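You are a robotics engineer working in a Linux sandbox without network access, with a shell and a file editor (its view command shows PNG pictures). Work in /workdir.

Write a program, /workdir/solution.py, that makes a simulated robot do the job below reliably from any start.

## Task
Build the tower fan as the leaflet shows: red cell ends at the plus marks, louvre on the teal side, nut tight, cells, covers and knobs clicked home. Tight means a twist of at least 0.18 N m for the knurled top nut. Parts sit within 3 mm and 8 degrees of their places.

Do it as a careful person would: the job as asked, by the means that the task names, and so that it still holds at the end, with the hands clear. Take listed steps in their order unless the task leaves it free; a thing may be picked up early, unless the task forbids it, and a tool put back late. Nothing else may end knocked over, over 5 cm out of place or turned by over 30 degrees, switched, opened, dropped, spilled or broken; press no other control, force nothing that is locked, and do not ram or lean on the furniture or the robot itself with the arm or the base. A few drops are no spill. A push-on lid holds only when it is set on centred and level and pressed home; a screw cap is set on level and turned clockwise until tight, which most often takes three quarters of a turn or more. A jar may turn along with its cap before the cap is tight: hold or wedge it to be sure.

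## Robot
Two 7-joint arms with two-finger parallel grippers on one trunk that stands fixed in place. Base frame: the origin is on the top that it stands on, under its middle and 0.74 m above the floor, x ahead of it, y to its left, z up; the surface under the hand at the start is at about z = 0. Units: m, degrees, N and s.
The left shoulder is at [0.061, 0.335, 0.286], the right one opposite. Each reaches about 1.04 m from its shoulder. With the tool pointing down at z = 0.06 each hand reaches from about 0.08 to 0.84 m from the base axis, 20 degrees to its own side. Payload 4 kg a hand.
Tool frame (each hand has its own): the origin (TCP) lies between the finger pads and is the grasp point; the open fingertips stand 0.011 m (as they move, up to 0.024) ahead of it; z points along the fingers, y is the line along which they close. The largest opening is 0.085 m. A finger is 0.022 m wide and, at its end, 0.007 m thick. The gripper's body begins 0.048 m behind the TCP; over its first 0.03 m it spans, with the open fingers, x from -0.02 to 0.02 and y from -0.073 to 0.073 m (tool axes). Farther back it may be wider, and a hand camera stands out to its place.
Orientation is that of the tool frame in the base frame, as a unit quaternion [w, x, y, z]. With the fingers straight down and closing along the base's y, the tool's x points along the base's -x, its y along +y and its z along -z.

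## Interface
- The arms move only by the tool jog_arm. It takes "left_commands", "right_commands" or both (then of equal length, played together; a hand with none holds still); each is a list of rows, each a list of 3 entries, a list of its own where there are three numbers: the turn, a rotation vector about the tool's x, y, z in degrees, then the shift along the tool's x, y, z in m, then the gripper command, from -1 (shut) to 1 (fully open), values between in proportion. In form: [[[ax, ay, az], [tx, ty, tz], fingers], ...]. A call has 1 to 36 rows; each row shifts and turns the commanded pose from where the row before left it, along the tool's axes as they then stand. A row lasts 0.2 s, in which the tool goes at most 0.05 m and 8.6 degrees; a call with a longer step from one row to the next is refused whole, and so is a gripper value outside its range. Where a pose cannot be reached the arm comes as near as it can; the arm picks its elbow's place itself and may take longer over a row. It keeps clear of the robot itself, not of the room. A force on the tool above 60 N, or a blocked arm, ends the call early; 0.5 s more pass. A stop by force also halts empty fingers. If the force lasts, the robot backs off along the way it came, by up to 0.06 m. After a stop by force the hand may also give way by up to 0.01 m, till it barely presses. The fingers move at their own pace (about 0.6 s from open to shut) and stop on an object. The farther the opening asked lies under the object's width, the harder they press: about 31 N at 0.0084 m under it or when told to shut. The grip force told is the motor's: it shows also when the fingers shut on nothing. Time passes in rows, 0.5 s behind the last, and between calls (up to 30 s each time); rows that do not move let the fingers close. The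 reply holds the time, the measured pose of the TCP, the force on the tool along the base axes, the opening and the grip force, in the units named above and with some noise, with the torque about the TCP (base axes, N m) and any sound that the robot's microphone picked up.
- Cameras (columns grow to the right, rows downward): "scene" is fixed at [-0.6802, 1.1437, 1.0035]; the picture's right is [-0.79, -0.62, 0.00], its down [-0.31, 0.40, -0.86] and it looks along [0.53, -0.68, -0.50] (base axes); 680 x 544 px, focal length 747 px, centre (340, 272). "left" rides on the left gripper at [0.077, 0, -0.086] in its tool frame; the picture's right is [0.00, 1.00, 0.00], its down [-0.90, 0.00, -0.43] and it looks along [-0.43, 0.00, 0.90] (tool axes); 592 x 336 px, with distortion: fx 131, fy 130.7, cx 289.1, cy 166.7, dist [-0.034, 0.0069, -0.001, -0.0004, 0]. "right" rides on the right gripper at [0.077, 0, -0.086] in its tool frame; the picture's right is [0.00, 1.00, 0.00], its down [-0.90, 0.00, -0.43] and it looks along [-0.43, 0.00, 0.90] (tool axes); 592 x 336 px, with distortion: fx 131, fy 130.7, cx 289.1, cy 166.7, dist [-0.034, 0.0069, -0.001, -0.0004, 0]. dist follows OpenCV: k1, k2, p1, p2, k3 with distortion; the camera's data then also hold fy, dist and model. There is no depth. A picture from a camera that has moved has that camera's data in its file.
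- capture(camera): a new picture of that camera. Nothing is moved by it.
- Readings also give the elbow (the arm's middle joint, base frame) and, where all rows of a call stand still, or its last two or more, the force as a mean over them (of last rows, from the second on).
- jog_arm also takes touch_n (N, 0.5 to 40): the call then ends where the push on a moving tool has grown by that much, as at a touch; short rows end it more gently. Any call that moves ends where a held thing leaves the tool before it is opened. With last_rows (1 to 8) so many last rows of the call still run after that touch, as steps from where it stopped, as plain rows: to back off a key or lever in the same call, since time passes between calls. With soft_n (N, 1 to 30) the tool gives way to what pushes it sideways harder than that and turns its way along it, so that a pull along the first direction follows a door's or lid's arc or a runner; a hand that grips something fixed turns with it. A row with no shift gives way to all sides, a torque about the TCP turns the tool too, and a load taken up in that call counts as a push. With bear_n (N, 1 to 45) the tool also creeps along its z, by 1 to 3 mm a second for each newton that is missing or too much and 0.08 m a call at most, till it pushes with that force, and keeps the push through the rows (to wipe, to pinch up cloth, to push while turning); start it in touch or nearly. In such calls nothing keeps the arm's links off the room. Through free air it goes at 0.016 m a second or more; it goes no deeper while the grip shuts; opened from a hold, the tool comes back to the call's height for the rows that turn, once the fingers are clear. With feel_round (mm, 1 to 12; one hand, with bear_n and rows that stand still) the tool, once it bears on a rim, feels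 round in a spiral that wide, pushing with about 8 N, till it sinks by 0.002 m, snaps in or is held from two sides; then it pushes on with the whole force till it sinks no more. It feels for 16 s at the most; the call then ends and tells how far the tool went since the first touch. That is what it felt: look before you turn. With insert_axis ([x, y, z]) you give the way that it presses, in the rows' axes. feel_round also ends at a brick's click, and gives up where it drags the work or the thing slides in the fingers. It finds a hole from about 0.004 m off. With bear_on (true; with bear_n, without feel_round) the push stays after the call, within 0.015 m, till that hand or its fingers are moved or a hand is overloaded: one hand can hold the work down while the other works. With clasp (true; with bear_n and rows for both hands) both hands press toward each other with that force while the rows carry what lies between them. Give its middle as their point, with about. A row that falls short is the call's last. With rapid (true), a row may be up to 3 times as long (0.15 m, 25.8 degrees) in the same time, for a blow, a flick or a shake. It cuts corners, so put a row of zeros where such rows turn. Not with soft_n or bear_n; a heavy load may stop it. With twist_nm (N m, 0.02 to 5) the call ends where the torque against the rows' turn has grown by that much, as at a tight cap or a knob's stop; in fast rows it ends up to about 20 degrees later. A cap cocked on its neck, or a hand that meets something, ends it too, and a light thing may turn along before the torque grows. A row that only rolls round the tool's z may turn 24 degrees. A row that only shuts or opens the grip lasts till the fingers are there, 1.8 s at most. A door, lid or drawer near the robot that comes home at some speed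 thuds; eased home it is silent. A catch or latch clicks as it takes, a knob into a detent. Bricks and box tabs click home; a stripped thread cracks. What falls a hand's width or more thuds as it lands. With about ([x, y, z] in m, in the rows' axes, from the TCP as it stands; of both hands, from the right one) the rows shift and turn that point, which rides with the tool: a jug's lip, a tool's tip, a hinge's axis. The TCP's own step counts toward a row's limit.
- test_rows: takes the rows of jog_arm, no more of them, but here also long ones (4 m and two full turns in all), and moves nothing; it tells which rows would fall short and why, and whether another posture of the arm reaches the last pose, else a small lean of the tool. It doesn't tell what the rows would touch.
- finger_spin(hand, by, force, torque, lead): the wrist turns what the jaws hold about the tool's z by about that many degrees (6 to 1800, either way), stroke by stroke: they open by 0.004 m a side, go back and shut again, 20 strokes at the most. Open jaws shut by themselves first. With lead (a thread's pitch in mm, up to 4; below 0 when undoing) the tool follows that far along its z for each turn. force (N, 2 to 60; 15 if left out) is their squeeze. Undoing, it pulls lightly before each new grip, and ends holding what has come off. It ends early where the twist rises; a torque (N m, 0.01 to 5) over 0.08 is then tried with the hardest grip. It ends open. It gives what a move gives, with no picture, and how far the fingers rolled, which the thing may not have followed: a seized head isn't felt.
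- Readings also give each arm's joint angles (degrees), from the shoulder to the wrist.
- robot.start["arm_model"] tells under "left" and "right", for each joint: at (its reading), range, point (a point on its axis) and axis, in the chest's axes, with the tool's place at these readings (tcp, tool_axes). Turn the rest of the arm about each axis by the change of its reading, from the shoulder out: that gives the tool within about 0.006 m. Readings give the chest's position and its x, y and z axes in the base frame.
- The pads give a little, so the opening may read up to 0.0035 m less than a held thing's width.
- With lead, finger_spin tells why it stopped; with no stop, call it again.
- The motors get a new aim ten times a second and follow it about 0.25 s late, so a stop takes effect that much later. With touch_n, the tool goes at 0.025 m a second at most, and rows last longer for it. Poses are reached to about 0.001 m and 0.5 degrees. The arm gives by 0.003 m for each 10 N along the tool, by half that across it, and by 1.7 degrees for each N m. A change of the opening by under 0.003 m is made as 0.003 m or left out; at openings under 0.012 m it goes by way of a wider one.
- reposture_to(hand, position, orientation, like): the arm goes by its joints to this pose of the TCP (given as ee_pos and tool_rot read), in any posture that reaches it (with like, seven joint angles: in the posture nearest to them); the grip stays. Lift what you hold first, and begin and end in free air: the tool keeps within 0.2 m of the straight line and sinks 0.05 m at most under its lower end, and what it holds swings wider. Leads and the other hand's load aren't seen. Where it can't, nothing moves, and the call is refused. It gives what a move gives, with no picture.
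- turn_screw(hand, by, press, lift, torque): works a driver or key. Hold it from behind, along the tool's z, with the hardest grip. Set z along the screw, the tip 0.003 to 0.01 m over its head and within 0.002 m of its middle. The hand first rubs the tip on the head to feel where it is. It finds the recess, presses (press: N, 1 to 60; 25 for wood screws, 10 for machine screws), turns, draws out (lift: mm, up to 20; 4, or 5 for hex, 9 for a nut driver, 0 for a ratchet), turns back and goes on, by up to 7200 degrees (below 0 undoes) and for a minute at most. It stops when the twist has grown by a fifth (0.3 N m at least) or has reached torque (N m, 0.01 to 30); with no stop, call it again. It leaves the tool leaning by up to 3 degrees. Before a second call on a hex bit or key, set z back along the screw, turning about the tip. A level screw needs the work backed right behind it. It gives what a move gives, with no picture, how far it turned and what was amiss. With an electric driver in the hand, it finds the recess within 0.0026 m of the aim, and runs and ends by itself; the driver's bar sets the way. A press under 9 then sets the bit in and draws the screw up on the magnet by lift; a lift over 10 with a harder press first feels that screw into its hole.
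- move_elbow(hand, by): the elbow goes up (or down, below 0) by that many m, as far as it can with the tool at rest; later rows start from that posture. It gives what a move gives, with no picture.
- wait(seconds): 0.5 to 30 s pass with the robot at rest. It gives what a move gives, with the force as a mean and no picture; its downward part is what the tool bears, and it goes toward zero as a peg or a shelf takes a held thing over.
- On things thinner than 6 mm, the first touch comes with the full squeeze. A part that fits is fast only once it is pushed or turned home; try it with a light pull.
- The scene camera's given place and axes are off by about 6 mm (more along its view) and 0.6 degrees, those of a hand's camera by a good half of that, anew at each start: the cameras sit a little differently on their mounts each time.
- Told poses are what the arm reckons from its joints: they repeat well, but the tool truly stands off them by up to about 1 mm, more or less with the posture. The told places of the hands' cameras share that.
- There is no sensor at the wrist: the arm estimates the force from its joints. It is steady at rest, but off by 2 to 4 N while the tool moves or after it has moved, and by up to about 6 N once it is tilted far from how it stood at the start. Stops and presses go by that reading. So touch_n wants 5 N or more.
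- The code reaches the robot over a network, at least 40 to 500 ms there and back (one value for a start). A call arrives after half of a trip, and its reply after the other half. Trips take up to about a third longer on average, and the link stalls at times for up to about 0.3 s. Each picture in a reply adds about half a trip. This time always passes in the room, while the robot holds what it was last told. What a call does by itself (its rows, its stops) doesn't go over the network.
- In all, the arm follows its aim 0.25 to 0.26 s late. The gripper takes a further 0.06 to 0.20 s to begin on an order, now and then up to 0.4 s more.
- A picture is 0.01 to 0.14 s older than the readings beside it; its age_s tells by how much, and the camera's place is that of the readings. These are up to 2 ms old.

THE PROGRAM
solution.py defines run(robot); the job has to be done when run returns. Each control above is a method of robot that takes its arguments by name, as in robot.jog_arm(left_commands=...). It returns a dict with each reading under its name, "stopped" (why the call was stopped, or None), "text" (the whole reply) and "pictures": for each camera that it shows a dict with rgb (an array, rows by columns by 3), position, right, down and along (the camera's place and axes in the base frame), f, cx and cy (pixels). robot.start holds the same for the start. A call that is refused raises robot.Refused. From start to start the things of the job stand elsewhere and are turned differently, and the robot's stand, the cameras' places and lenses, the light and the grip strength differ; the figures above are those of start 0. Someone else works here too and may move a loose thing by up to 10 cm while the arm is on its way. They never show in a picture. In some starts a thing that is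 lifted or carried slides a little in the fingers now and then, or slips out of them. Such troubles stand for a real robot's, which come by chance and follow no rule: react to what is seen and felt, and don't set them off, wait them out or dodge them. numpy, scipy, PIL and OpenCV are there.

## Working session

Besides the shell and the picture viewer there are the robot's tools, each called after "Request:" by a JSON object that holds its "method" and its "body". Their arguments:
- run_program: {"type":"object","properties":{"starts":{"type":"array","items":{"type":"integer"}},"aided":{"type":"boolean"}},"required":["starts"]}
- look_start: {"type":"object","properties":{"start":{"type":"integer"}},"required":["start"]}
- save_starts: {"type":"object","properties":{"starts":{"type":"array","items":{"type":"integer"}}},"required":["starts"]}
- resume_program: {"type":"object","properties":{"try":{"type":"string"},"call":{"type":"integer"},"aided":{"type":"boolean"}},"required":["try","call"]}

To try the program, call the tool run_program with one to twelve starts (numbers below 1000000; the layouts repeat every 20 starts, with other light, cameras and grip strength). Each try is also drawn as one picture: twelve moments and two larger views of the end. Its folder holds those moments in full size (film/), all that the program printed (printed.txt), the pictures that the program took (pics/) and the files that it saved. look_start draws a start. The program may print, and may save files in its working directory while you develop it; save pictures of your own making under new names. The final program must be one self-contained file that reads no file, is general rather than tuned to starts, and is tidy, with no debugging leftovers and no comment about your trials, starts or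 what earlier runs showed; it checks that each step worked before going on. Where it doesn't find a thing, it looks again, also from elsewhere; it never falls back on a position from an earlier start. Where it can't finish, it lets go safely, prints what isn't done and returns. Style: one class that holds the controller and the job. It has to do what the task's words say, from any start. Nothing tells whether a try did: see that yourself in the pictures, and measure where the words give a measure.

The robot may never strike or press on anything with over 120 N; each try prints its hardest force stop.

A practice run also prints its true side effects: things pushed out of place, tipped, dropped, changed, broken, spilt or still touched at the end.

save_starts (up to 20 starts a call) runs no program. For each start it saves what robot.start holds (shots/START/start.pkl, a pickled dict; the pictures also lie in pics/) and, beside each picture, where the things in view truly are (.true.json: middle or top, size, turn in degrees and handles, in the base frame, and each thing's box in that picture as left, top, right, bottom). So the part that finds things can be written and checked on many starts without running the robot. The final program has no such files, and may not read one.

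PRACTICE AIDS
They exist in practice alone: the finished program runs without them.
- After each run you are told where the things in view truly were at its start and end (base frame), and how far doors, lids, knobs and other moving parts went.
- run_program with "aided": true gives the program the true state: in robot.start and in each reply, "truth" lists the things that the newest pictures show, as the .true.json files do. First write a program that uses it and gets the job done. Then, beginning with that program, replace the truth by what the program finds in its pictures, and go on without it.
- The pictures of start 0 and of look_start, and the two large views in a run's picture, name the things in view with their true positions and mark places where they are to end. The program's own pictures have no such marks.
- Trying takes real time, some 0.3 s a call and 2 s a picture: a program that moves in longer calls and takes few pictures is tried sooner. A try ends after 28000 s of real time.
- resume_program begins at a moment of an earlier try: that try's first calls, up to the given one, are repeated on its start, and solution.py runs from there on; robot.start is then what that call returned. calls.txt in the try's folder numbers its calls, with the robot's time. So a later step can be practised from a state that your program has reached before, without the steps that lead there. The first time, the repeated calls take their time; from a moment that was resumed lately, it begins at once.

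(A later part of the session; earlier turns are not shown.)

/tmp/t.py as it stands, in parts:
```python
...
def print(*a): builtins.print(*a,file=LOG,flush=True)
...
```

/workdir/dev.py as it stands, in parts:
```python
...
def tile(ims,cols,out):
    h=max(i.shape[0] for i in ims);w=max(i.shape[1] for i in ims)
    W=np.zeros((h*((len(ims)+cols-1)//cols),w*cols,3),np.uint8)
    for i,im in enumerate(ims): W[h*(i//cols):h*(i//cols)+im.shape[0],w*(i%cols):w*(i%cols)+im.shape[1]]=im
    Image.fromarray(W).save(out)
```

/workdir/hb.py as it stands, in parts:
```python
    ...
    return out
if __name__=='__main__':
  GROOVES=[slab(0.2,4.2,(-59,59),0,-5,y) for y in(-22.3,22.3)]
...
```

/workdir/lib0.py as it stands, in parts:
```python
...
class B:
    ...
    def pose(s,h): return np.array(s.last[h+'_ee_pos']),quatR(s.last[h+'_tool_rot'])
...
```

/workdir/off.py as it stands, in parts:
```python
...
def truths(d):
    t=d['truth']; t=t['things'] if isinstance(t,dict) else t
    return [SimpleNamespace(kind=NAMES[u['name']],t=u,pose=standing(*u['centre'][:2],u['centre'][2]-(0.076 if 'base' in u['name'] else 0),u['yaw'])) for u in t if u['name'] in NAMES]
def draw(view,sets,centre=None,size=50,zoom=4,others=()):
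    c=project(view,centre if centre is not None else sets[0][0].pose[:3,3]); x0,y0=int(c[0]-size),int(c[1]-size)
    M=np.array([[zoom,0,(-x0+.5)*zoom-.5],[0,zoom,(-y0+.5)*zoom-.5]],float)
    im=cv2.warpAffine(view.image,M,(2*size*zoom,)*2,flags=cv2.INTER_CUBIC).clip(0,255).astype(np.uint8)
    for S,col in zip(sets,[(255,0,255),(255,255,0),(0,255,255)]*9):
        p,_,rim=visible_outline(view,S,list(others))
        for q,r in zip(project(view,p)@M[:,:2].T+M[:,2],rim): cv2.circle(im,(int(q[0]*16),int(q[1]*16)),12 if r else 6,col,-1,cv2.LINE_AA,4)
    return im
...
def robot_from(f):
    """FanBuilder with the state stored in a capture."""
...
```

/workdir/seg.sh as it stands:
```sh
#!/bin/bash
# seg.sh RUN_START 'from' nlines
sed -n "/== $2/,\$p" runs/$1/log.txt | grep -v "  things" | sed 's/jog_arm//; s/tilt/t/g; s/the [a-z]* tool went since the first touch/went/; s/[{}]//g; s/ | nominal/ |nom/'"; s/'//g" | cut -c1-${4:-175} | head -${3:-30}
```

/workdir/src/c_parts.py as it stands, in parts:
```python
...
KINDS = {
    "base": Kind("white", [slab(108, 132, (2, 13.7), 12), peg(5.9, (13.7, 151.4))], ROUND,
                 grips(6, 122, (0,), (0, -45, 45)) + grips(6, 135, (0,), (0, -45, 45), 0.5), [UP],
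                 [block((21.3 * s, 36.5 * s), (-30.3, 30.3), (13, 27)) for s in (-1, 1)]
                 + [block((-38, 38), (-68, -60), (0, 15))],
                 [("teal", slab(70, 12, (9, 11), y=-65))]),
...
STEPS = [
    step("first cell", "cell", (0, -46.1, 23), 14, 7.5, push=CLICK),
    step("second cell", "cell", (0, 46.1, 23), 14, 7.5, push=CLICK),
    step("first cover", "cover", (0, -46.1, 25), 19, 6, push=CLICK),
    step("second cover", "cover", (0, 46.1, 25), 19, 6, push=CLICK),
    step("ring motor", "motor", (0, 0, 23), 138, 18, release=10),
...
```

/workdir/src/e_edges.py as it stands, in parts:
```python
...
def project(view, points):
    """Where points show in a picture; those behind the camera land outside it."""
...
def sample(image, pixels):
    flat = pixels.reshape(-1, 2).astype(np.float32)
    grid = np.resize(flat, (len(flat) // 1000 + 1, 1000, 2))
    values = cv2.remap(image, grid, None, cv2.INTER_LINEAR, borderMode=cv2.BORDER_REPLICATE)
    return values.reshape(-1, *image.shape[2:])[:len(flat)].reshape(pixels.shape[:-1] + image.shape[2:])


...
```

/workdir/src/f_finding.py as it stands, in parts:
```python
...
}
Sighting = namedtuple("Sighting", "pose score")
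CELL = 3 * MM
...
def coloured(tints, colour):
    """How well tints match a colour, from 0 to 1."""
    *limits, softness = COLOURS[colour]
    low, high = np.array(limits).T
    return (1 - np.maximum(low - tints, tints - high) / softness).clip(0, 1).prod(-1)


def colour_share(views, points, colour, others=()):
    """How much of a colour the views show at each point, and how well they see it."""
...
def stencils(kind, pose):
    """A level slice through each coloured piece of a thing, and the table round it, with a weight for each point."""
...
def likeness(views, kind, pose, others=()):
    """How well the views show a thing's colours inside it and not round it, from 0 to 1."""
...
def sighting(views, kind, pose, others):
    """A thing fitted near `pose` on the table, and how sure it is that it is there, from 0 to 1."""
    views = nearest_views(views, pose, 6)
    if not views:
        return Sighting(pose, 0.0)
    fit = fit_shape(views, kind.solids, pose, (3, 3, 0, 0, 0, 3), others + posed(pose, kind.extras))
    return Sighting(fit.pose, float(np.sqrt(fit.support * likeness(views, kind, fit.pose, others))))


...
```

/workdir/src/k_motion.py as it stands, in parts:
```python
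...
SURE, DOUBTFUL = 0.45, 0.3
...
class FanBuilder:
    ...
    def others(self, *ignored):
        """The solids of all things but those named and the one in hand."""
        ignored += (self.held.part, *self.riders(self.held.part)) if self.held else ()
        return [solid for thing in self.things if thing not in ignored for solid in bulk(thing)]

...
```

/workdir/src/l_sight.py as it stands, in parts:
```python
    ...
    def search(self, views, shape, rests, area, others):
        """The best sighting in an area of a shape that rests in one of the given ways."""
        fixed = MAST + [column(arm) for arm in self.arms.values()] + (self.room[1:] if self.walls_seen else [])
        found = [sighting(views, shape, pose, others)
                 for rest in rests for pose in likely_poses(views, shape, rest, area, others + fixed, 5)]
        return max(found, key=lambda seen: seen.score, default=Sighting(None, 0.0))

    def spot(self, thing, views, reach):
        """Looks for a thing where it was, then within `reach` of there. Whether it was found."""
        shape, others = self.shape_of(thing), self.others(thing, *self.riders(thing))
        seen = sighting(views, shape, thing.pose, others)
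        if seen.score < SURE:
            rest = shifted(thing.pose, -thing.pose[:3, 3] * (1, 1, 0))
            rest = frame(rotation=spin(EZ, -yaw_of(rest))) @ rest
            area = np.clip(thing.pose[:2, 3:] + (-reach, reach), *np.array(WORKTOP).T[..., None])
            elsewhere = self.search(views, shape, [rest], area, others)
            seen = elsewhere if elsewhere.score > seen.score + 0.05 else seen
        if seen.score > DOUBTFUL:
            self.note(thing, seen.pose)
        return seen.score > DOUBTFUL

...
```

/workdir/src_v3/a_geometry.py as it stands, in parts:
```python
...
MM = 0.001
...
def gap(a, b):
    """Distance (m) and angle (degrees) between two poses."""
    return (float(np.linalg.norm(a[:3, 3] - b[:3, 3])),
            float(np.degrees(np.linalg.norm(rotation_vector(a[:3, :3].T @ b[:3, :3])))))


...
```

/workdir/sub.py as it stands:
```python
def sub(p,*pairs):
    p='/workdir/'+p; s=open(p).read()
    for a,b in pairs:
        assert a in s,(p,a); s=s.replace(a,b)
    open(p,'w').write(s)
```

Request:
{"method": "run_program", "body": {"starts": [80,81,82,83,84,85,87,88,91,92,95,97], "aided": true}}

```text
start 80: the program ran to its end; ended at 1604 s after 640 calls; force stops 0; side effects: none; picture: runs/017_start80/film.png
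truly, at the start (base frame, m): tower base middle [0.22, -0.071, 0.076], turned -7.0 degrees; ring motor middle [0.385, 0.344, 0.009], turned -140.0 degrees; top plate middle [0.217, -0.279, 0.011], turned 166.0 degrees; impeller drum middle [0.277, 0.064, 0.016], turned -124.0 degrees; impeller drum middle [0.063, 0.144, 0.016], turned -135.0 degrees; impeller drum middle [-0.006, 0.133, 0.016], turned 167.0 degrees; grooved side middle [0.37, -0.24, 0.065], turned 73.0 degrees; grooved side middle [0.356, -0.287, 0.065], turned -107.0 degrees; slatted louvre middle [0.312, -0.359, 0.065], turned -107.0 degrees; intake mesh middle [0.358, -0.373, 0.065], turned -107.0 degrees; knurled top nut middle [-0.033, -0.267, 0.01], turned 121.0 degrees; tower cell middle [0.175, 0.058, 0.009], turned 162.0 degrees; cell cover middle [0.146, 0.205, 0.011], turned -108.0 degrees; fluted knob middle [-0.048, -0.35, 0.007], turned 39.0 degrees; tower cell middle [0.279, 0.227, 0.009], turned -133.0 degrees; cell cover middle [0.195, 0.339, 0.011], turned -65.0 degrees
truly, at the end (base frame, m): tower base middle [0.22, -0.071, 0.076], turned -7.0 degrees; top plate middle [0.217, -0.279, 0.011], turned 166.0 degrees; impeller drum middle [0.22, -0.071, 0.048], turned -131.0 degrees; impeller drum middle [0.063, 0.144, 0.016], turned -135.0 degrees; impeller drum middle [-0.006, 0.133, 0.016], turned 167.0 degrees; grooved side middle [0.37, -0.24, 0.065], turned 73.0 degrees; grooved side middle [0.356, -0.287, 0.065], turned -107.0 degrees; slatted louvre middle [0.312, -0.359, 0.065], turned -107.0 degrees; intake mesh middle [0.358, -0.373, 0.065], turned -107.0 degrees; knurled top nut middle [-0.033, -0.267, 0.01], turned 121.0 degrees; cell cover middle [0.225, -0.025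, 0.025], turned -7.0 degrees; fluted knob middle [-0.048, -0.35, 0.007], turned 39.0 degrees; cell cover middle [0.214, -0.117, 0.025], turned -6.0 degrees; fluted knob middle [0.176, -0.457, 0.007], turned -23.0 degrees; carton of covers middle [0.549, -0.515, 0.055], turned -88.0 degrees; carton of louvres middle [0.543, -0.325, 0.085], turned -89.0 degrees

start 81: the program ran to its end; ended at 1738 s after 865 calls; force stops 0; side effects: none; picture: runs/017_start81/film.png
truly, at the start (base frame, m): tower base middle [0.074, -0.168, 0.076], turned -153.0 degrees; ring motor middle [0.324, -0.15, 0.009], turned -136.0 degrees; top plate middle [0.325, -0.528, 0.011], turned 105.0 degrees; impeller drum middle [0.24, -0.17, 0.016], turned 32.0 degrees; impeller drum middle [0.08, -0.027, 0.016], turned -89.0 degrees; impeller drum middle [0.35, 0.228, 0.016], turned 168.0 degrees; grooved side middle [0.333, -0.268, 0.065], turned 77.0 degrees; grooved side middle [0.321, -0.317, 0.065], turned -103.0 degrees; slatted louvre middle [0.282, -0.391, 0.065], turned -103.0 degrees; intake mesh middle [0.328, -0.402, 0.065], turned -103.0 degrees; knurled top nut middle [0.216, -0.273, 0.01], turned -161.0 degrees; tower cell middle [0.143, 0.027, 0.009], turned 124.0 degrees; cell cover middle [0.141, 0.159, 0.011], turned -16.0 degrees; fluted knob middle [0.098, -0.433, 0.007], turned 130.0 degrees; tower cell middle [0.327, 0.101, 0.009], turned 76.0 degrees; cell cover middle [0.243, 0.302, 0.011], turned -68.0 degrees
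truly, at the end (base frame, m): tower base middle [0.075, -0.168, 0.076], turned -153.0 degrees; top plate middle [0.075, -0.168, 0.137], turned -153.0 degrees; grooved side middle [0.101, -0.155, 0.073], turned 27.0 degrees; grooved side middle [0.049, -0.181, 0.073], turned -153.0 degrees; slatted louvre middle [0.065, -0.148, 0.073], turned 27.0 degrees; intake mesh middle [0.085, -0.187, 0.073], turned 27.0 degrees; knurled top nut middle [0.089, -0.174, 0.15], turned -123.0 degrees; cell cover middle [0.054, -0.127, 0.025], turned 27.0 degrees; fluted knob middle [0.332, 0.076, 0.007], turned 82.0 degrees; cell cover middle [0.096, -0.209, 0.025], turned 27.0 degrees; fluted knob middle [0.076, -0.074, 0.007], turned -64.0 degrees; slotted block middle [0.316, -0.341, 0.012], turned -103.0 degrees; carton of drums middle [0.543, 0.475, 0.055], turned -92.0 degrees; carton of louvres middle [0.543, -0.375, 0.085], turned -89.0 degrees; tower fan leaflet middle [0.549, -0.036, 0.133], turned -86.0 degrees; carton of ring motors middle [0.549, 0.285, 0.07], turned -91.0 degrees

start 82: the program ran to its end; ended at 1299 s after 649 calls; force stops 0; side effects: none; picture: runs/017_start82/film.png
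truly, at the start (base frame, m): tower base middle [0.28, -0.201, 0.076], turned -179.0 degrees; ring motor middle [0.347, 0.082, 0.009], turned -107.0 degrees; top plate middle [0.286, -0.341, 0.011], turned -177.0 degrees; impeller drum middle [0.418, -0.123, 0.016], turned 129.0 degrees; impeller drum middle [0.336, 0.152, 0.016], turned 174.0 degrees; impeller drum middle [0.404, 0.004, 0.016], turned -105.0 degrees; grooved side middle [0.273, -0.442, 0.065], turned 104.0 degrees; grooved side middle [0.286, -0.49, 0.065], turned -76.0 degrees; slatted louvre middle [0.285, -0.574, 0.065], turned -76.0 degrees; intake mesh middle [0.332, -0.562, 0.065], turned -76.0 degrees; knurled top nut middle [0.127, -0.495, 0.01], turned 22.0 degrees; tower cell middle [0.154, -0.014, 0.009], turned 137.0 degrees; cell cover middle [0.061, 0.112, 0.011], turned -98.0 degrees; fluted knob middle [0.195, -0.609, 0.007], turned 85.0 degrees; tower cell middle [0.251, 0.039, 0.009], turned 89.0 degrees; cell cover middle [0.177, 0.16, 0.011], turned 72.0 degrees
truly, at the end (base frame, m): tower base middle [0.28, -0.2, 0.076], turned -179.0 degrees; ring motor middle [0.281, -0.2, 0.023], turned -122.0 degrees; top plate middle [0.354, -0.02, 0.011], turned 75.0 degrees; impeller drum middle [0.28, -0.2, 0.112], turned 131.0 degrees; impeller drum middle [0.28, -0.2, 0.048], turned 161.0 degrees; impeller drum middle [0.28, -0.2, 0.08], turned 31.0 degrees; grooved side middle [0.252, -0.2, 0.073], turned -179.0 degrees; grooved side middle [0.309, -0.2, 0.073], turned 1.0 degrees; slatted louvre middle [0.28, -0.178, 0.073], turned 1.0 degrees; intake mesh middle [0.281, -0.223, 0.073], turned 1.0 degrees; knurled top nut middle [0.343, -0.303, 0.013], turned 165.0 degrees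; cell cover middle [0.281, -0.246, 0.025], turned -179.0 degrees; fluted knob middle [0.318, 0.167, 0.007], turned 82.0 degrees; cell cover middle [0.28, -0.154, 0.025], turned 1.0 degrees; fluted knob middle [0.124, 0.112, 0.008], turned -129.0 degrees; tower fan leaflet middle [0.565, -0.188, 0.133], turned -91.0 degrees

start 83: the program ran to its end; ended at 1479 s after 777 calls; force stops 0; side effects: none; picture: runs/017_start83/film.png
truly, at the start (base frame, m): tower base middle [0.333, -0.246, 0.076], turned 179.0 degrees; ring motor middle [0.353, -0.04, 0.009], turned -158.0 degrees; top plate middle [0.18, -0.319, 0.011], turned 9.0 degrees; impeller drum middle [0.213, -0.221, 0.016], turned 39.0 degrees; impeller drum middle [0.26, 0.084, 0.016], turned 115.0 degrees; impeller drum middle [0.126, -0.078, 0.016], turned -84.0 degrees; grooved side middle [0.31, -0.367, 0.065], turned 108.0 degrees; grooved side middle [0.326, -0.415, 0.065], turned -72.0 degrees; slatted louvre middle [0.331, -0.498, 0.065], turned -72.0 degrees; intake mesh middle [0.377, -0.483, 0.065], turned -72.0 degrees; knurled top nut middle [0.15, -0.469, 0.01], turned -52.0 degrees; tower cell middle [0.272, -0.066, 0.009], turned 5.0 degrees; cell cover middle [0.105, 0.128, 0.011], turned 114.0 degrees; fluted knob middle [0.209, -0.581, 0.007], turned -178.0 degrees; tower cell middle [0.219, 0.032, 0.009], turned 178.0 degrees; cell cover middle [0.351, 0.172, 0.011], turned 97.0 degrees
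truly, at the end (base frame, m): tower base middle [0.333, -0.247, 0.076], turned 179.0 degrees; ring motor middle [0.289, 0.291, 0.009], turned 173.0 degrees; top plate middle [0.147, -0.25, 0.011], turned -140.0 degrees; impeller drum middle [0.161, 0.114, 0.016], turned 47.0 degrees; impeller drum middle [0.267, -0.151, 0.02], turned -27.0 degrees; impeller drum middle [0.299, 0.041, 0.016], turned -4.0 degrees; grooved side middle [0.347, 0.152, 0.005], turned 75.0 degrees; grooved side middle [0.196, -0.091, 0.005], turned -35.0 degrees; slatted louvre middle [0.175, 0.241, 0.002], turned 14.0 degrees; intake mesh middle [0.342, 0.029, 0.019], turned -48.0 degrees; knurled top nut middle [0.393, 0.309, 0.012], turned 36.0 degrees; tower cell middle [0.333, -0.201, 0.023], turned 179.0 degrees; cell cover middle [0.426, -0.322, 0.015], turned 59.0 degrees; fluted knob middle [0.357, -0.064, 0.007], turned -171.0 degrees; tower cell middle [0.332, -0.293, 0.023], turned 180.0 degrees; cell cover middle [0.397, -0.376, 0.015], turned -172.0 degrees

start 84: the program ran to its end; ended at 1452 s after 740 calls; force stops 0; side effects: none; picture: runs/017_start84/film.png
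truly, at the start (base frame, m): tower base middle [0.217, -0.185, 0.076], turned 169.0 degrees; ring motor middle [0.367, -0.19, 0.009], turned -141.0 degrees; top plate middle [0.074, -0.567, 0.011], turned -121.0 degrees; impeller drum middle [0.342, 0.206, 0.016], turned -101.0 degrees; impeller drum middle [0.215, 0.324, 0.016], turned -114.0 degrees; impeller drum middle [0.421, 0.381, 0.016], turned -134.0 degrees; grooved side middle [0.35, -0.328, 0.065], turned 119.0 degrees; grooved side middle [0.374, -0.372, 0.065], turned -61.0 degrees; slatted louvre middle [0.394, -0.453, 0.065], turned -61.0 degrees; intake mesh middle [0.436, -0.43, 0.065], turned -61.0 degrees; knurled top nut middle [0.122, -0.382, 0.01], turned -11.0 degrees; tower cell middle [0.035, 0.111, 0.009], turned -144.0 degrees; cell cover middle [0.282, 0.109, 0.011], turned -105.0 degrees; fluted knob middle [0.18, -0.45, 0.007], turned -158.0 degrees; tower cell middle [0.244, -0.007, 0.009], turned -99.0 degrees; cell cover middle [0.2, 0.193, 0.011], turned -52.0 degrees
truly, at the end (base frame, m): tower base middle [0.217, -0.185, 0.076], turned 169.0 degrees; ring motor middle [0.477, -0.118, 0.02], turned -99.0 degrees; top plate middle [0.329, 0.302, 0.011], turned -71.0 degrees; impeller drum middle [0.116, 0.131, 0.02], turned -56.0 degrees; impeller drum middle [0.271, 0.227, 0.016], turned -111.0 degrees; impeller drum middle [0.387, -0.247, 0.016], turned 5.0 degrees; grooved side middle [0.369, -0.121, 0.005], turned -5.0 degrees; grooved side middle [0.241, 0.067, 0.005], turned 114.0 degrees; slatted louvre middle [0.373, 0.178, 0.002], turned 8.0 degrees; intake mesh middle [0.187, 0.334, 0.002], turned -153.0 degrees; knurled top nut middle [0.241, -0.06, 0.01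], turned 8.0 degrees; tower cell middle [0.154, -0.464, 0.009], turned -103.0 degrees; cell cover middle [0.356, 0.025, 0.011], turned -140.0 degrees; fluted knob middle [0.244, 0.216, 0.007], turned -18.0 degrees; tower cell middle [0.213, -0.297, 0.009], turned 151.0 degrees; cell cover middle [0.152, -0.062, 0.011], turned -99.0 degrees

start 85: the program ran to its end; ended at 1315 s after 640 calls; force stops 0; side effects: none; picture: runs/017_start85/film.png
truly, at the start (base frame, m): tower base middle [0.16, 0.014, 0.076], turned 119.0 degrees; ring motor middle [0.28, -0.05, 0.009], turned -88.0 degrees; top plate middle [0.16, -0.163, 0.011], turned -119.0 degrees; impeller drum middle [0.388, 0.131, 0.016], turned 65.0 degrees; impeller drum middle [0.37, -0.179, 0.016], turned -60.0 degrees; impeller drum middle [0.345, 0.286, 0.016], turned 161.0 degrees; grooved side middle [0.344, -0.267, 0.065], turned 86.0 degrees; grooved side middle [0.341, -0.317, 0.065], turned -94.0 degrees; slatted louvre middle [0.313, -0.396, 0.065], turned -94.0 degrees; intake mesh middle [0.361, -0.399, 0.065], turned -94.0 degrees; knurled top nut middle [0.254, -0.371, 0.01], turned -131.0 degrees; tower cell middle [0.086, 0.157, 0.009], turned -98.0 degrees; cell cover middle [0.227, 0.156, 0.011], turned -99.0 degrees; tower cell middle [0.288, 0.127, 0.009], turned 73.0 degrees; cell cover middle [0.222, 0.278, 0.011], turned 120.0 degrees; fluted knob middle [0.256, -0.432, 0.007], turned -119.0 degrees
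truly, at the end (base frame, m): tower base middle [0.16, 0.013, 0.076], turned 119.0 degrees; ring motor middle [0.28, -0.05, 0.009], turned -88.0 degrees; top plate middle [0.16, -0.163, 0.011], turned -119.0 degrees; impeller drum middle [0.388, 0.131, 0.016], turned 65.0 degrees; impeller drum middle [0.37, -0.179, 0.016], turned -60.0 degrees; impeller drum middle [0.345, 0.286, 0.016], turned 161.0 degrees; grooved side middle [0.344, -0.267, 0.065], turned 86.0 degrees; grooved side middle [0.341, -0.317, 0.065], turned -94.0 degrees; slatted louvre middle [0.313, -0.396, 0.065], turned -94.0 degrees; intake mesh middle [0.361, -0.399, 0.065], turned -94.0 degrees; knurled top nut middle [0.254, -0.371, 0.01], turned -131.0 degrees; cell cover middle [0.12, -0.009, 0.025], turned -61.0 degrees; fluted knob middle [0.14, -0.462, 0.007], turned 146.0 degrees; cell cover middle [0.201, 0.035, 0.025], turned 119.0 degrees; fluted knob middle [0.256, -0.432, 0.007], turned -119.0 degrees; tower fan leaflet middle [0.562, -0.097, 0.133], turned -93.0 degrees

start 87: the program ran to its end; ended at 1388 s after 648 calls; force stops 0; side effects: none; picture: runs/017_start87/film.png
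truly, at the start (base frame, m): tower base middle [0.155, -0.185, 0.076], turned 18.0 degrees; ring motor middle [0.095, 0.009, 0.009], turned -162.0 degrees; top plate middle [0.231, -0.489, 0.011], turned 23.0 degrees; impeller drum middle [0.433, -0.056, 0.016], turned 64.0 degrees; impeller drum middle [0.295, -0.145, 0.016], turned -177.0 degrees; impeller drum middle [0.271, 0.239, 0.016], turned -128.0 degrees; grooved side middle [0.365, -0.287, 0.065], turned 93.0 degrees; grooved side middle [0.367, -0.337, 0.065], turned -87.0 degrees; slatted louvre middle [0.35, -0.419, 0.065], turned -87.0 degrees; intake mesh middle [0.398, -0.417, 0.065], turned -87.0 degrees; tower cell middle [0.158, -0.039, 0.009], turned -68.0 degrees; cell cover middle [0.194, 0.149, 0.011], turned 83.0 degrees; fluted knob middle [0.169, -0.653, 0.007], turned -180.0 degrees; tower cell middle [0.24, -0.055, 0.009], turned -129.0 degrees; cell cover middle [0.326, 0.113, 0.011], turned 101.0 degrees; fluted knob middle [0.259, -0.696, 0.007], turned 116.0 degrees
truly, at the end (base frame, m): tower base middle [0.154, -0.185, 0.076], turned 18.0 degrees; ring motor middle [0.154, -0.185, 0.023], turned -89.0 degrees; top plate middle [0.287, 0.304, 0.011], turned -94.0 degrees; impeller drum middle [0.155, -0.185, 0.112], turned 169.0 degrees; impeller drum middle [0.155, -0.185, 0.08], turned 155.0 degrees; impeller drum middle [0.154, -0.185, 0.048], turned -94.0 degrees; grooved side middle [0.236, -0.343, 0.005], turned -113.0 degrees; grooved side middle [0.11, -0.281, 0.027], turned -167.0 degrees; slatted louvre middle [0.244, 0.05, 0.002], turned -154.0 degrees; intake mesh middle [0.398, -0.417, 0.065], turned -87.0 degrees; knurled top nut middle [0.373, -0.109,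 0.01], turned -59.0 degrees; cell cover middle [0.14, -0.141, 0.025], turned -162.0 degrees; fluted knob middle [0.137, 0.195, 0.007], turned 170.0 degrees; cell cover middle [0.169, -0.229, 0.025], turned -162.0 degrees; fluted knob middle [0.375, 0.131, 0.007], turned -100.0 degrees; slotted block middle [0.369, -0.362, 0.012], turned -87.0 degrees

start 88: the program ran to its end; ended at 1399 s after 715 calls; force stops 0; side effects: none; picture: runs/017_start88/film.png
truly, at the start (base frame, m): tower base middle [0.394, -0.263, 0.076], turned -162.0 degrees; ring motor middle [0.381, -0.069, 0.009], turned 136.0 degrees; top plate middle [0.117, -0.18, 0.011], turned -91.0 degrees; impeller drum middle [0.158, -0.052, 0.016], turned 166.0 degrees; impeller drum middle [0.374, 0.095, 0.016], turned 161.0 degrees; impeller drum middle [0.111, 0.105, 0.016], turned 80.0 degrees; grooved side middle [0.342, -0.398, 0.065], turned 84.0 degrees; grooved side middle [0.337, -0.448, 0.065], turned -96.0 degrees; slatted louvre middle [0.306, -0.526, 0.065], turned -96.0 degrees; intake mesh middle [0.354, -0.531, 0.065], turned -96.0 degrees; knurled top nut middle [0.167, -0.496, 0.01], turned -175.0 degrees; tower cell middle [0.252, -0.142, 0.009], turned 94.0 degrees; cell cover middle [0.116, 0.182, 0.011], turned 131.0 degrees; fluted knob middle [0.252, -0.596, 0.007], turned 152.0 degrees; tower cell middle [0.306, -0.109, 0.009], turned -107.0 degrees; cell cover middle [0.395, 0.232, 0.011], turned -2.0 degrees
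truly, at the end (base frame, m): tower base middle [0.374, -0.256, 0.076], turned -162.0 degrees; ring motor middle [0.374, -0.256, 0.023], turned 136.0 degrees; top plate middle [0.182, -0.12, 0.011], turned -121.0 degrees; impeller drum middle [0.374, -0.256, 0.048], turned -116.0 degrees; impeller drum middle [0.374, -0.256, 0.08], turned 163.0 degrees; impeller drum middle [0.374, -0.257, 0.112], turned 7.0 degrees; grooved side middle [0.359, -0.343, 0.024], turned 74.0 degrees; grooved side middle [0.347, -0.265, 0.073], turned -162.0 degrees; slatted louvre middle [0.456, -0.288, 0.011], turned 180.0 degrees; intake mesh middle [0.3, 0.073, 0.002], turned -150.0 degrees; knurled top nut middle [0.276, 0.274, 0.013], turned -163.0 degrees; cell cover middle [0.36, -0.212, 0.025], turned 18.0 degrees; fluted knob middle [0.368, -0.1, 0.008], turned -155.0 degrees; cell cover middle [0.388, -0.3, 0.025], turned -162.0 degrees; fluted knob middle [0.373, -0.077, 0.007], turned -138.0 degrees; tower fan leaflet middle [0.589, -0.19, 0.133], turned -88.0 degrees

start 91: the program ran to its end; ended at 1091 s after 582 calls; force stops 0; side effects: none; picture: runs/017_start91/film.png
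truly, at the start (base frame, m): tower base middle [0.215, -0.206, 0.076], turned -9.0 degrees; ring motor middle [0.081, 0.202, 0.009], turned -4.0 degrees; top plate middle [0.066, -0.214, 0.011], turned 141.0 degrees; impeller drum middle [0.334, -0.187, 0.016], turned -23.0 degrees; impeller drum middle [0.111, 0.053, 0.016], turned -122.0 degrees; impeller drum middle [0.359, 0.274, 0.016], turned 104.0 degrees; grooved side middle [0.321, -0.382, 0.065], turned 81.0 degrees; grooved side middle [0.313, -0.431, 0.065], turned -99.0 degrees; slatted louvre middle [0.28, -0.508, 0.065], turned -99.0 degrees; intake mesh middle [0.327, -0.516, 0.065], turned -99.0 degrees; knurled top nut middle [0.213, -0.424, 0.01], turned 67.0 degrees; tower cell middle [0.164, -0.068, 0.009], turned -152.0 degrees; cell cover middle [0.191, 0.296, 0.011], turned 23.0 degrees; fluted knob middle [0.089, -0.534, 0.007], turned -125.0 degrees; tower cell middle [0.314, 0.0, 0.009], turned 134.0 degrees; cell cover middle [0.181, 0.184, 0.011], turned -67.0 degrees
truly, at the end (base frame, m): tower base middle [0.216, -0.205, 0.076], turned -8.0 degrees; top plate middle [0.216, -0.206, 0.137], turned 171.0 degrees; impeller drum middle [0.216, -0.205, 0.08], turned -61.0 degrees; impeller drum middle [0.216, -0.205, 0.048], turned -69.0 degrees; impeller drum middle [0.215, -0.206, 0.112], turned 35.0 degrees; grooved side middle [0.244, -0.21, 0.073], turned -8.0 degrees; grooved side middle [0.187, -0.202, 0.073], turned 172.0 degrees; slatted louvre middle [0.213, -0.228, 0.073], turned -8.0 degrees; intake mesh middle [0.219, -0.183, 0.073], turned 172.0 degrees; knurled top nut middle [0.206, -0.179, 0.15], turned 65.0 degrees; cell cover middle [0.222, -0.16, 0.025],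 turned 172.0 degrees; fluted knob middle [0.257, -0.002, 0.007], turned -28.0 degrees; cell cover middle [0.209, -0.251, 0.025], turned -8.0 degrees; fluted knob middle [0.191, 0.12, 0.008], turned -90.0 degrees; slotted block middle [0.309, -0.456, 0.012], turned -99.0 degrees; tower fan leaflet middle [0.528, -0.133, 0.133], turned -90.0 degrees

start 92: the program ran to its end; ended at 1311 s after 641 calls; force stops 0; side effects: none; picture: runs/017_start92/film.png
truly, at the start (base frame, m): tower base middle [0.251, 0.043, 0.076], turned 118.0 degrees; ring motor middle [0.145, 0.233, 0.009], turned 1.0 degrees; top plate middle [0.14, -0.189, 0.011], turned -96.0 degrees; impeller drum middle [0.185, 0.311, 0.016], turned 175.0 degrees; impeller drum middle [0.331, 0.51, 0.016], turned -145.0 degrees; impeller drum middle [0.029, 0.167, 0.016], turned -178.0 degrees; grooved side middle [0.314, -0.14, 0.065], turned 92.0 degrees; grooved side middle [0.316, -0.19, 0.065], turned -88.0 degrees; slatted louvre middle [0.297, -0.272, 0.065], turned -88.0 degrees; intake mesh middle [0.345, -0.27, 0.065], turned -88.0 degrees; knurled top nut middle [0.207, -0.237, 0.01], turned 22.0 degrees; tower cell middle [0.185, 0.16, 0.009], turned -27.0 degrees; cell cover middle [0.152, 0.432, 0.011], turned -156.0 degrees; fluted knob middle [0.1, -0.269, 0.007], turned -152.0 degrees; tower cell middle [0.298, 0.241, 0.009], turned -91.0 degrees; cell cover middle [0.335, 0.338, 0.011], turned -126.0 degrees
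truly, at the end (base frame, m): tower base middle [0.253, 0.042, 0.076], turned 118.0 degrees; top plate middle [0.253, 0.042, 0.137], turned 118.0 degrees; grooved side middle [0.24, 0.068, 0.073], turned 118.0 degrees; grooved side middle [0.267, 0.017, 0.073], turned -62.0 degrees; slatted louvre middle [0.273, 0.053, 0.073], turned -62.0 degrees; intake mesh middle [0.234, 0.031, 0.073], turned -62.0 degrees; knurled top nut middle [0.253, 0.042, 0.15], turned 7.0 degrees; cell cover middle [0.294, 0.064, 0.025], turned 119.0 degrees; fluted knob middle [0.37, 0.166, 0.008], turned 13.0 degrees; cell cover middle [0.213, 0.02, 0.025], turned 118.0 degrees; fluted knob middle [0.251, -0.08, 0.007], turned 102.0 degrees; slotted block middle [0.316, -0.215, 0.012], turned -88.0 degrees; carton of louvres middle [0.543, -0.275, 0.085], turned -89.0 degrees; carton of drums middle [0.543, 0.575, 0.055], turned -92.0 degrees; carton of ring motors middle [0.549, 0.385, 0.07], turned -91.0 degrees; tower fan leaflet middle [0.52, 0.052, 0.133], turned -84.0 degrees

start 95: the program ran to its end; ended at 1320 s after 631 calls; force stops 0; side effects: none; picture: runs/017_start95/film.png
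truly, at the start (base frame, m): tower base middle [0.202, -0.027, 0.076], turned -96.0 degrees; ring motor middle [0.261, 0.423, 0.009], turned -168.0 degrees; top plate middle [0.059, -0.452, 0.011], turned 85.0 degrees; impeller drum middle [0.066, 0.14, 0.016], turned -33.0 degrees; impeller drum middle [0.42, 0.093, 0.016], turned 82.0 degrees; impeller drum middle [0.342, 0.344, 0.016], turned 164.0 degrees; grooved side middle [0.313, -0.171, 0.065], turned 120.0 degrees; grooved side middle [0.337, -0.214, 0.065], turned -60.0 degrees; slatted louvre middle [0.359, -0.295, 0.065], turned -60.0 degrees; intake mesh middle [0.4, -0.272, 0.065], turned -60.0 degrees; knurled top nut middle [0.234, -0.214, 0.01], turned -102.0 degrees; tower cell middle [0.332, 0.11, 0.009], turned 8.0 degrees; cell cover middle [0.224, 0.199, 0.011], turned -18.0 degrees; fluted knob middle [0.259, -0.388, 0.007], turned 55.0 degrees; tower cell middle [0.311, 0.177, 0.009], turned -79.0 degrees; cell cover middle [0.196, 0.328, 0.011], turned -107.0 degrees
truly, at the end (base frame, m): tower base middle [0.201, -0.025, 0.076], turned -94.0 degrees; top plate middle [0.202, -0.025, 0.137], turned -94.0 degrees; impeller drum middle [0.201, -0.026, 0.112], turned -51.0 degrees; impeller drum middle [0.201, -0.026, 0.08], turned 168.0 degrees; impeller drum middle [0.202, -0.026, 0.048], turned 115.0 degrees; grooved side middle [0.204, 0.004, 0.073], turned 86.0 degrees; grooved side middle [0.199, -0.054, 0.073], turned -95.0 degrees; slatted louvre middle [0.179, -0.023, 0.073], turned 85.0 degrees; intake mesh middle [0.224, -0.027, 0.073], turned 86.0 degrees; knurled top nut middle [0.18, -0.003, 0.15], turned -105.0 degrees; cell cover middle [0.156, -0.022, 0.025], turned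 86.0 degrees; fluted knob middle [0.282, -0.327, 0.008], turned 143.0 degrees; cell cover middle [0.247, -0.029, 0.025], turned -94.0 degrees; fluted knob middle [0.332, 0.207, 0.008], turned -30.0 degrees; slotted block middle [0.349, -0.236, 0.012], turned -61.0 degrees; carton of louvres middle [0.593, -0.325, 0.085], turned -89.0 degrees

start 97: the program ran to its end; ended at 1764 s after 753 calls; force stops 0; side effects: none; picture: runs/017_start97/film.png
truly, at the start (base frame, m): tower base middle [0.378, -0.202, 0.076], turned -17.0 degrees; ring motor middle [0.264, -0.091, 0.009], turned 166.0 degrees; top plate middle [0.382, -0.52, 0.011], turned 32.0 degrees; impeller drum middle [0.219, 0.168, 0.016], turned 43.0 degrees; impeller drum middle [0.351, 0.019, 0.016], turned -164.0 degrees; impeller drum middle [0.129, -0.024, 0.016], turned -151.0 degrees; grooved side middle [0.275, -0.428, 0.065], turned 85.0 degrees; grooved side middle [0.27, -0.478, 0.065], turned -95.0 degrees; slatted louvre middle [0.242, -0.556, 0.065], turned -95.0 degrees; intake mesh middle [0.289, -0.561, 0.065], turned -95.0 degrees; knurled top nut middle [0.132, -0.469, 0.01], turned -17.0 degrees; tower cell middle [0.203, -0.217, 0.009], turned -42.0 degrees; cell cover middle [0.122, 0.128, 0.011], turned -72.0 degrees; fluted knob middle [0.077, -0.449, 0.007], turned -66.0 degrees; tower cell middle [0.206, 0.002, 0.009], turned -60.0 degrees; cell cover middle [0.282, 0.092, 0.011], turned 91.0 degrees
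truly, at the end (base frame, m): tower base middle [0.378, -0.202, 0.076], turned -17.0 degrees; ring motor middle [0.264, -0.091, 0.009], turned 166.0 degrees; top plate middle [0.112, 0.258, 0.011], turned 115.0 degrees; impeller drum middle [0.275, 0.179, 0.02], turned 148.0 degrees; impeller drum middle [0.38, 0.101, 0.016], turned -161.0 degrees; impeller drum middle [0.197, 0.074, 0.016], turned 179.0 degrees; grooved side middle [0.416, -0.041, 0.005], turned 171.0 degrees; grooved side middle [0.159, -0.199, 0.005], turned 171.0 degrees; slatted louvre middle [0.366, 0.251, 0.002], turned -168.0 degrees; intake mesh middle [0.197, -0.038, 0.002], turned -131.0 degrees; knurled top nut middle [0.228, 0.322, 0.013], turned -153.0 degrees; tower cell middle [0.364, -0.246, 0.023], turned -17.0 degrees; cell cover middle [0.468, -0.249, 0.011], turned -95.0 degrees; fluted knob middle [0.276, 0.04, 0.007], turned -50.0 degrees; tower cell middle [0.391, -0.159, 0.023], turned -17.0 degrees; cell cover middle [0.358, -0.368, 0.011], turned -126.0 degrees
```

```bash
cd /workdir; for s in 80 85; do grep -E "^[a-zA-Z]|LOST|Error" runs/017_start$s/log.txt | grep -v "^==" | cut -c1-110 | uniq -c | head -8; done; grep -h "DROP" runs/017*/log.txt | awk '{$1="";print}' | sed 's/\.0//g; s/first //; s/second //; s/third //' | awk '{k=$1; if(k=="ring"||k=="top")k=$2; t=$NF; gsub(/\)/,"",t); w=($0~/tower/)?"T":""; a[k]=a[k]" "w t} END{for(k in a)print k,a[k]}'; grep -h "setback\|cannot" runs/017*/log.txt | sort | uniq -c
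```

```text
      1 STAGE 14
      8 second drum: the drum is not where it was
      1 Traceback (most recent call last):
      1 STAGE 14
      1   LOST 100 jog_arm [375.0, 14.0, 206.0] after 11.9 s  heard: thud stopped in row 14 (right hand): the held thi
      1 second cell: the cell has left the fingers
      8 ring motor: the motor is not where it was
      1 Traceback (most recent call last):
louvre  90 90 90 T90 90
side  90 90 90 90 T90 T90 T90 90 90
drum  90 0 90 0 90 0 0
cell  T106 T176
nut  T0 T90 60 0 90 T0 T0 90
motor  0
plate  T0 0 0 0 58
mesh  90 90 90 90
knob  T0 0 90 [] 90 180 0 0 0 [] T[] T180 T90 T90 90 [] 0
cover  T90 T90 180 0 T180 T180
      2 setback the left arm finds no free way
      1 setback the left hand fell short
      1 setback the motor has left the fingers
      5 setback the right arm finds no free way
      1 setback the right hand fell short
```

```bash
cd /workdir && ./seg.sh 017_start80 "second drum" 5 200; ./seg.sh 017_start85 "ring motor" 5 200; grep -A3 "== second drum" runs/016_start60/log.txt | cut -c1-150; grep "things" runs/017_start80/log.txt | sed -n '1p;2p' | cut -c1-330;  grep "things" runs/017_start85/log.txt | sed -n '1p;3p' | cut -c1-330
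```

```text
== second drum call 238 clock 600.5 cpu 59
  aim 242 drum [0.7, 0.15] [0.12, 0.29, 0.26, 0.29, 0.27, 0.11] moved [0.0, 0.0, 0.0] err [1.0, 1.7, 0.0] yaw 0 t 0.0/0
second drum: the drum is not where it was
  RECOVER 242
  aim 299 drum [0.72, 0.15] [0.18, 0.28, 0.25, 0.3, 0.25] moved [0.0, 0.0, 0.0] err [1.5, 1.6, -0.0] yaw 0 t 0.0/0
== ring motor call 251 clock 532.4 cpu 69
  aim 257 motor [0.65, 0.11] [0.28, 0.22, 0.19, 0.11, 0.09, 0.05] moved [0.0, 0.0, 0.0] err [-0.0, 0.3, -0.0] yaw 0 t 0.0/0
ring motor: the motor is not where it was
  RECOVER 257
  aim 315 motor [0.65, 0.12] [0.29, 0.25, 0.12, 0.11, 0.05, 0.29] moved [0.0, 0.0, 0.0] err [0.3, 0.4, -0.0] yaw 0 t 0.0/0
== second drum call 245 clock 572.4 cpu 51
  aim 249 drum [0.66] [0.46] moved [-0.3, -0.0, -0.0] err [-0.5, -0.4, -0.0] yaw 0 tilt 0.0/0
  grasp left pitch -35 [63.0, 144.0, 16.0] w 39.0 55.0 cost 1.0
  hold 258 [0.72, 0.75] 65 moved [-1.9, 0.3, 0.6] [-0.0, -0.6, -0.0] err [-2.0, -1.3, -0.1] yaw 0 tilt 0.6/0 | nominal [-0.3, -0.2, -0.7] yaw 0 tilt 0
  things base(220,-70) rack(348,-310) side(369,-238) side(355,-286) louvre(312,-358) mesh(358,-372) cover(197,341) cover(147,207) plate(217,-278) cell(176,60) cell(280,229) drum(277,66) drum(64,146) drum(-5,134) motor(386,345) knob(176,-456) knob(-47,-347) nut(-32,-264) MISSING []
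  things base(220,-70) rack(348,-310) side(370,-238) side(355,-286) louvre(311,-358) mesh(357,-372) plate(217,-278) drum(64,146) drum(-5,134) knob(176,-456) knob(-48,-348) nut(-32,-265) MISSING []
  things base(160,14) rack(337,-341) side(343,-266) side(339,-316) louvre(312,-395) mesh(359,-399) cover(227,157) cover(222,279) plate(160,-164) cell(288,128) cell(86,158) drum(345,286) drum(388,132) drum(370,-179) motor(280,-50) knob(255,-433) knob(139,-462) nut(252,-372) MISSING []
  things base(160,14) rack(337,-342) side(343,-267) side(339,-317) louvre(311,-396) mesh(359,-400) plate(160,-164) drum(345,287) drum(388,132) drum(370,-180) motor(280,-50) knob(254,-432) knob(137,-463) nut(252,-372) MISSING []
```

```bash
cd /workdir && export OMP_NUM_THREADS=1 OPENBLAS_NUM_THREADS=1 && cat > f3.py <<'EOF'
exec(open('/workdir/off.py').read())
ims=[]
for f,k in (('017_start80/cap_0242','drum'),('017_start85/cap_0257','motor')):
    s,v,d=robot_from(glob.glob('runs/'+f+'*')[0]); t=min([t for t in s.things if t.kind==k],key=lambda t:gap(t.pose,v.pose)[0]); K=KINDS[k]
    for colour,points,w in stencils(K,t.pose):
        sh,seen=colour_share([v],points[w>0],colour,s.others(t)); sh2=colour_share([v],points[w<0],colour,s.others(t))[0] if (w<0).any() else [0]; print(colour,np.mean(sh).round(2),np.mean(sh2).round(2),seen.mean().round(2),np.median(sample(v.tint,project(v,points[w>0])),0).round(2))
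    ims+=[v.image.clip(0,255).astype(np.uint8),(np.dstack([coloured(v.tint,'table'),coloured(v.tint,K.colour),v.clear])*255).astype(np.uint8)]
tile(ims,2,'v/a.png')
EOF
python f3.py
```

```text
blue 0.4 0.35 3.37 [-0.1   0.14  0.21]
table 0.78 0.0 3.37 [-0.    0.    0.02]
dark 0.28 0.25 3.37 [ 0.02 -0.01 -0.05]
black 0.59 0.0 3.37 [ 0.02 -0.02 -1.14]
table 0.99 0.0 3.37 [0.   0.   0.03]
```

View /workdir/v/a.png

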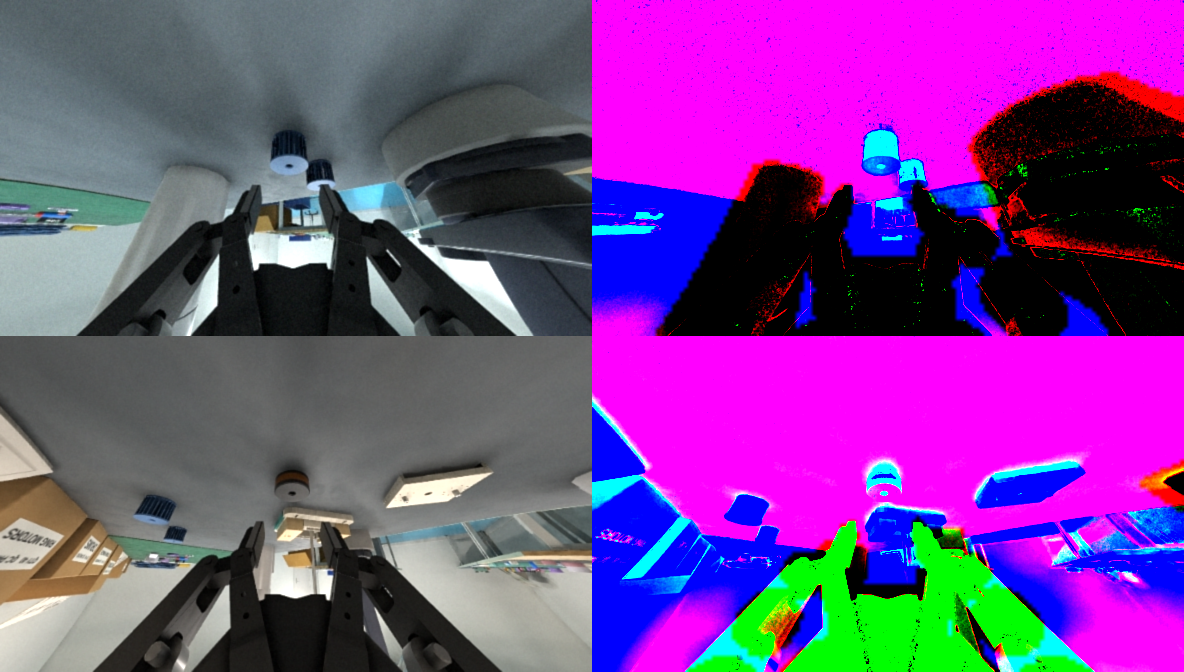

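```bash
cd /workdir && export OMP_NUM_THREADS=1 OPENBLAS_NUM_THREADS=1 && cat > /tmp/e.py <<'EOF'
from sub import sub
sub('src/f_finding.py',
('namedtuple("Sighting", "pose score")','namedtuple("Sighting", "pose score support")'),
("return Sighting(pose, 0.0)","return Sighting(pose, 0.0, 0.0)"),
("likeness(views, kind, fit.pose, others))))","likeness(views, kind, fit.pose, others))), fit.support)"))
sub('src/l_sight.py',
("default=Sighting(None, 0.0))","default=Sighting(None, 0.0, 0.0))"),
("""        if seen.score < SURE:
""","""        if seen.support > 0.55:
            seen = seen._replace(score=SURE)
        if seen.score < SURE:
"""))
EOF
python /tmp/e.py; cat > dd.py <<'EOF'
exec(open('/workdir/off.py').read())
import re
def drops(pat='017'):
    out=[]
    for run in sorted(glob.glob(f'runs/{pat}*')):
        for l in open(run+'/log.txt'):
            m=re.match(r'DROP (.*?) (\d+) (tower|table) .*\(\[(.*?)\], (.*?), (.*?)\)',l)
            if m:
                n=[s.name for s in STEPS].index(m[1]); fs=sorted(glob.glob(f'{run}/cap*drop{n}_*'))
                if fs: out.append(SimpleNamespace(run=run,kind=STEPS[n].kind,files=fs,where=m[3],c=np.array(eval(m[4]))*MM,yaw=float(m[5]),tilt=float(m[6])))
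    return out
D=drops()
def load(x):
    L=[robot_from(f) for f in x.files]; T=[t for _,_,d in L for t in truths(d) if t.kind==x.kind]
    t=min(T[::-1],key=lambda t:round(np.linalg.norm(t.pose[:3,3]-x.c),2),default=None)
    if t: x.c,x.yaw,x.tilt=t.pose[:3,3],t.t['yaw'],t.t['tilt']
    return L[0][0],[v for _,v,_ in L]
if __name__=='__main__' and len(sys.argv)>1 and sys.argv[0].endswith('dd.py'):
    ims=[]
    for i,x in enumerate(D):
        if x.kind in sys.argv[1].split(','):
            s,V=load(x); size=int(sys.argv[2]); 
            for v in V[:int(sys.argv[3])]:
                im=cv2.resize(draw(v,[],x.c,size,6),(150,150),interpolation=cv2.INTER_AREA); cv2.putText(im,f'{i} t{x.tilt}',(2,12),0,.45,(255,255,0)); ims.append(im)
    tile(ims,9 if sys.argv[3]=='3' else 10,'v/a.png')
EOF
python dd.py knob,nut 18 3
```

```text
(no output)
```

View /workdir/v/a.png

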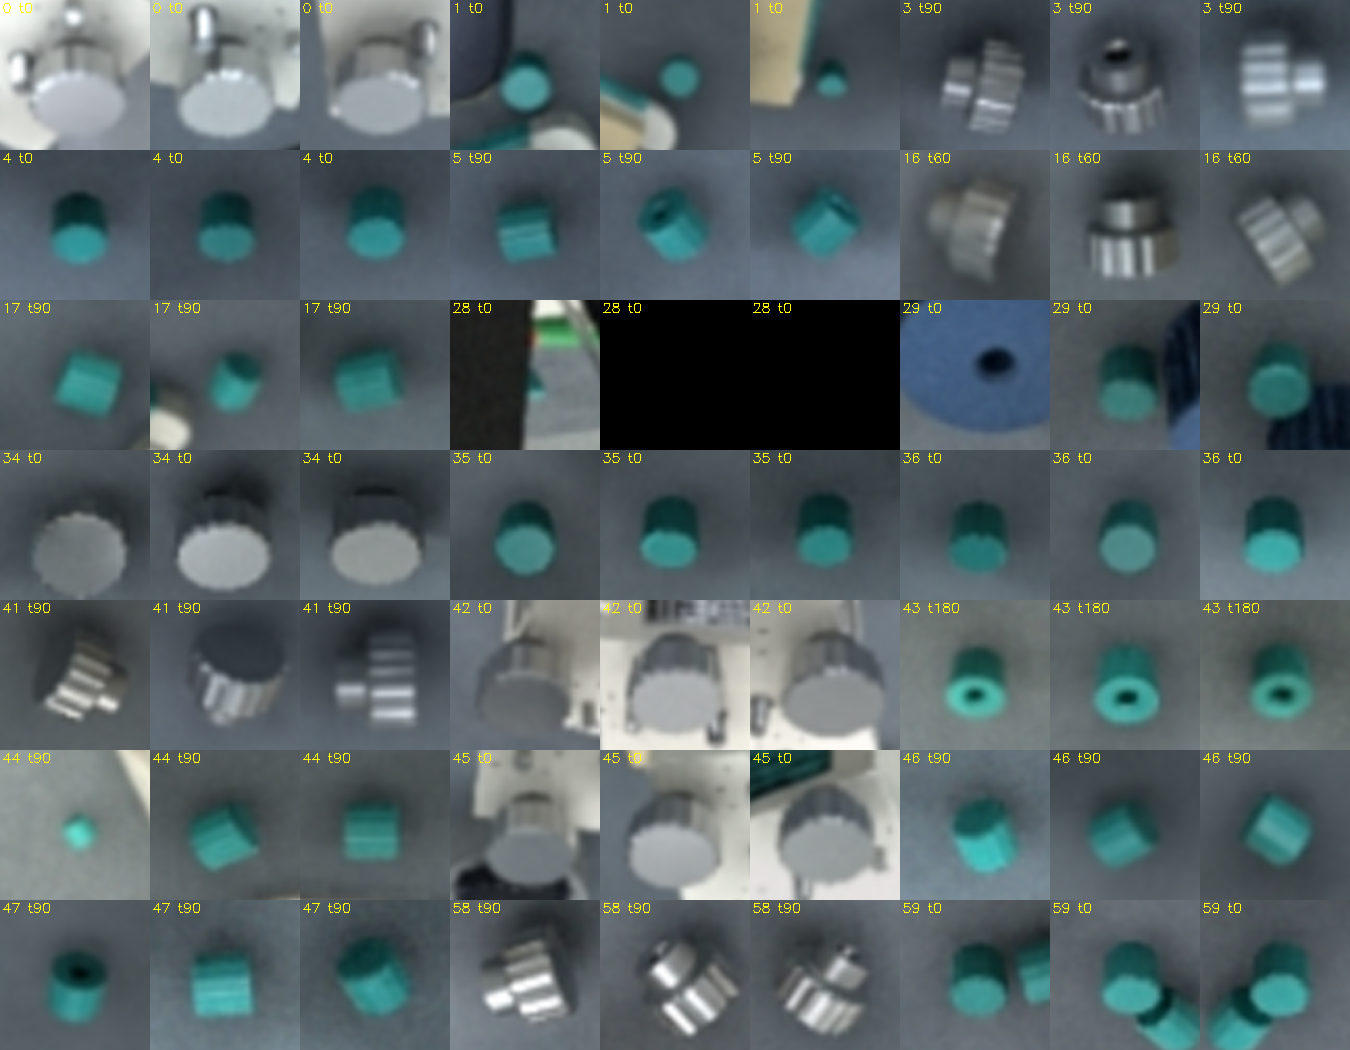

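```bash
cd /workdir && export OMP_NUM_THREADS=1 OPENBLAS_NUM_THREADS=1 && python dd.py cover,plate,side,mesh,louvre 65 2; grep -h DROP runs/017*/log.txt | grep -c .
```

```text
64
```

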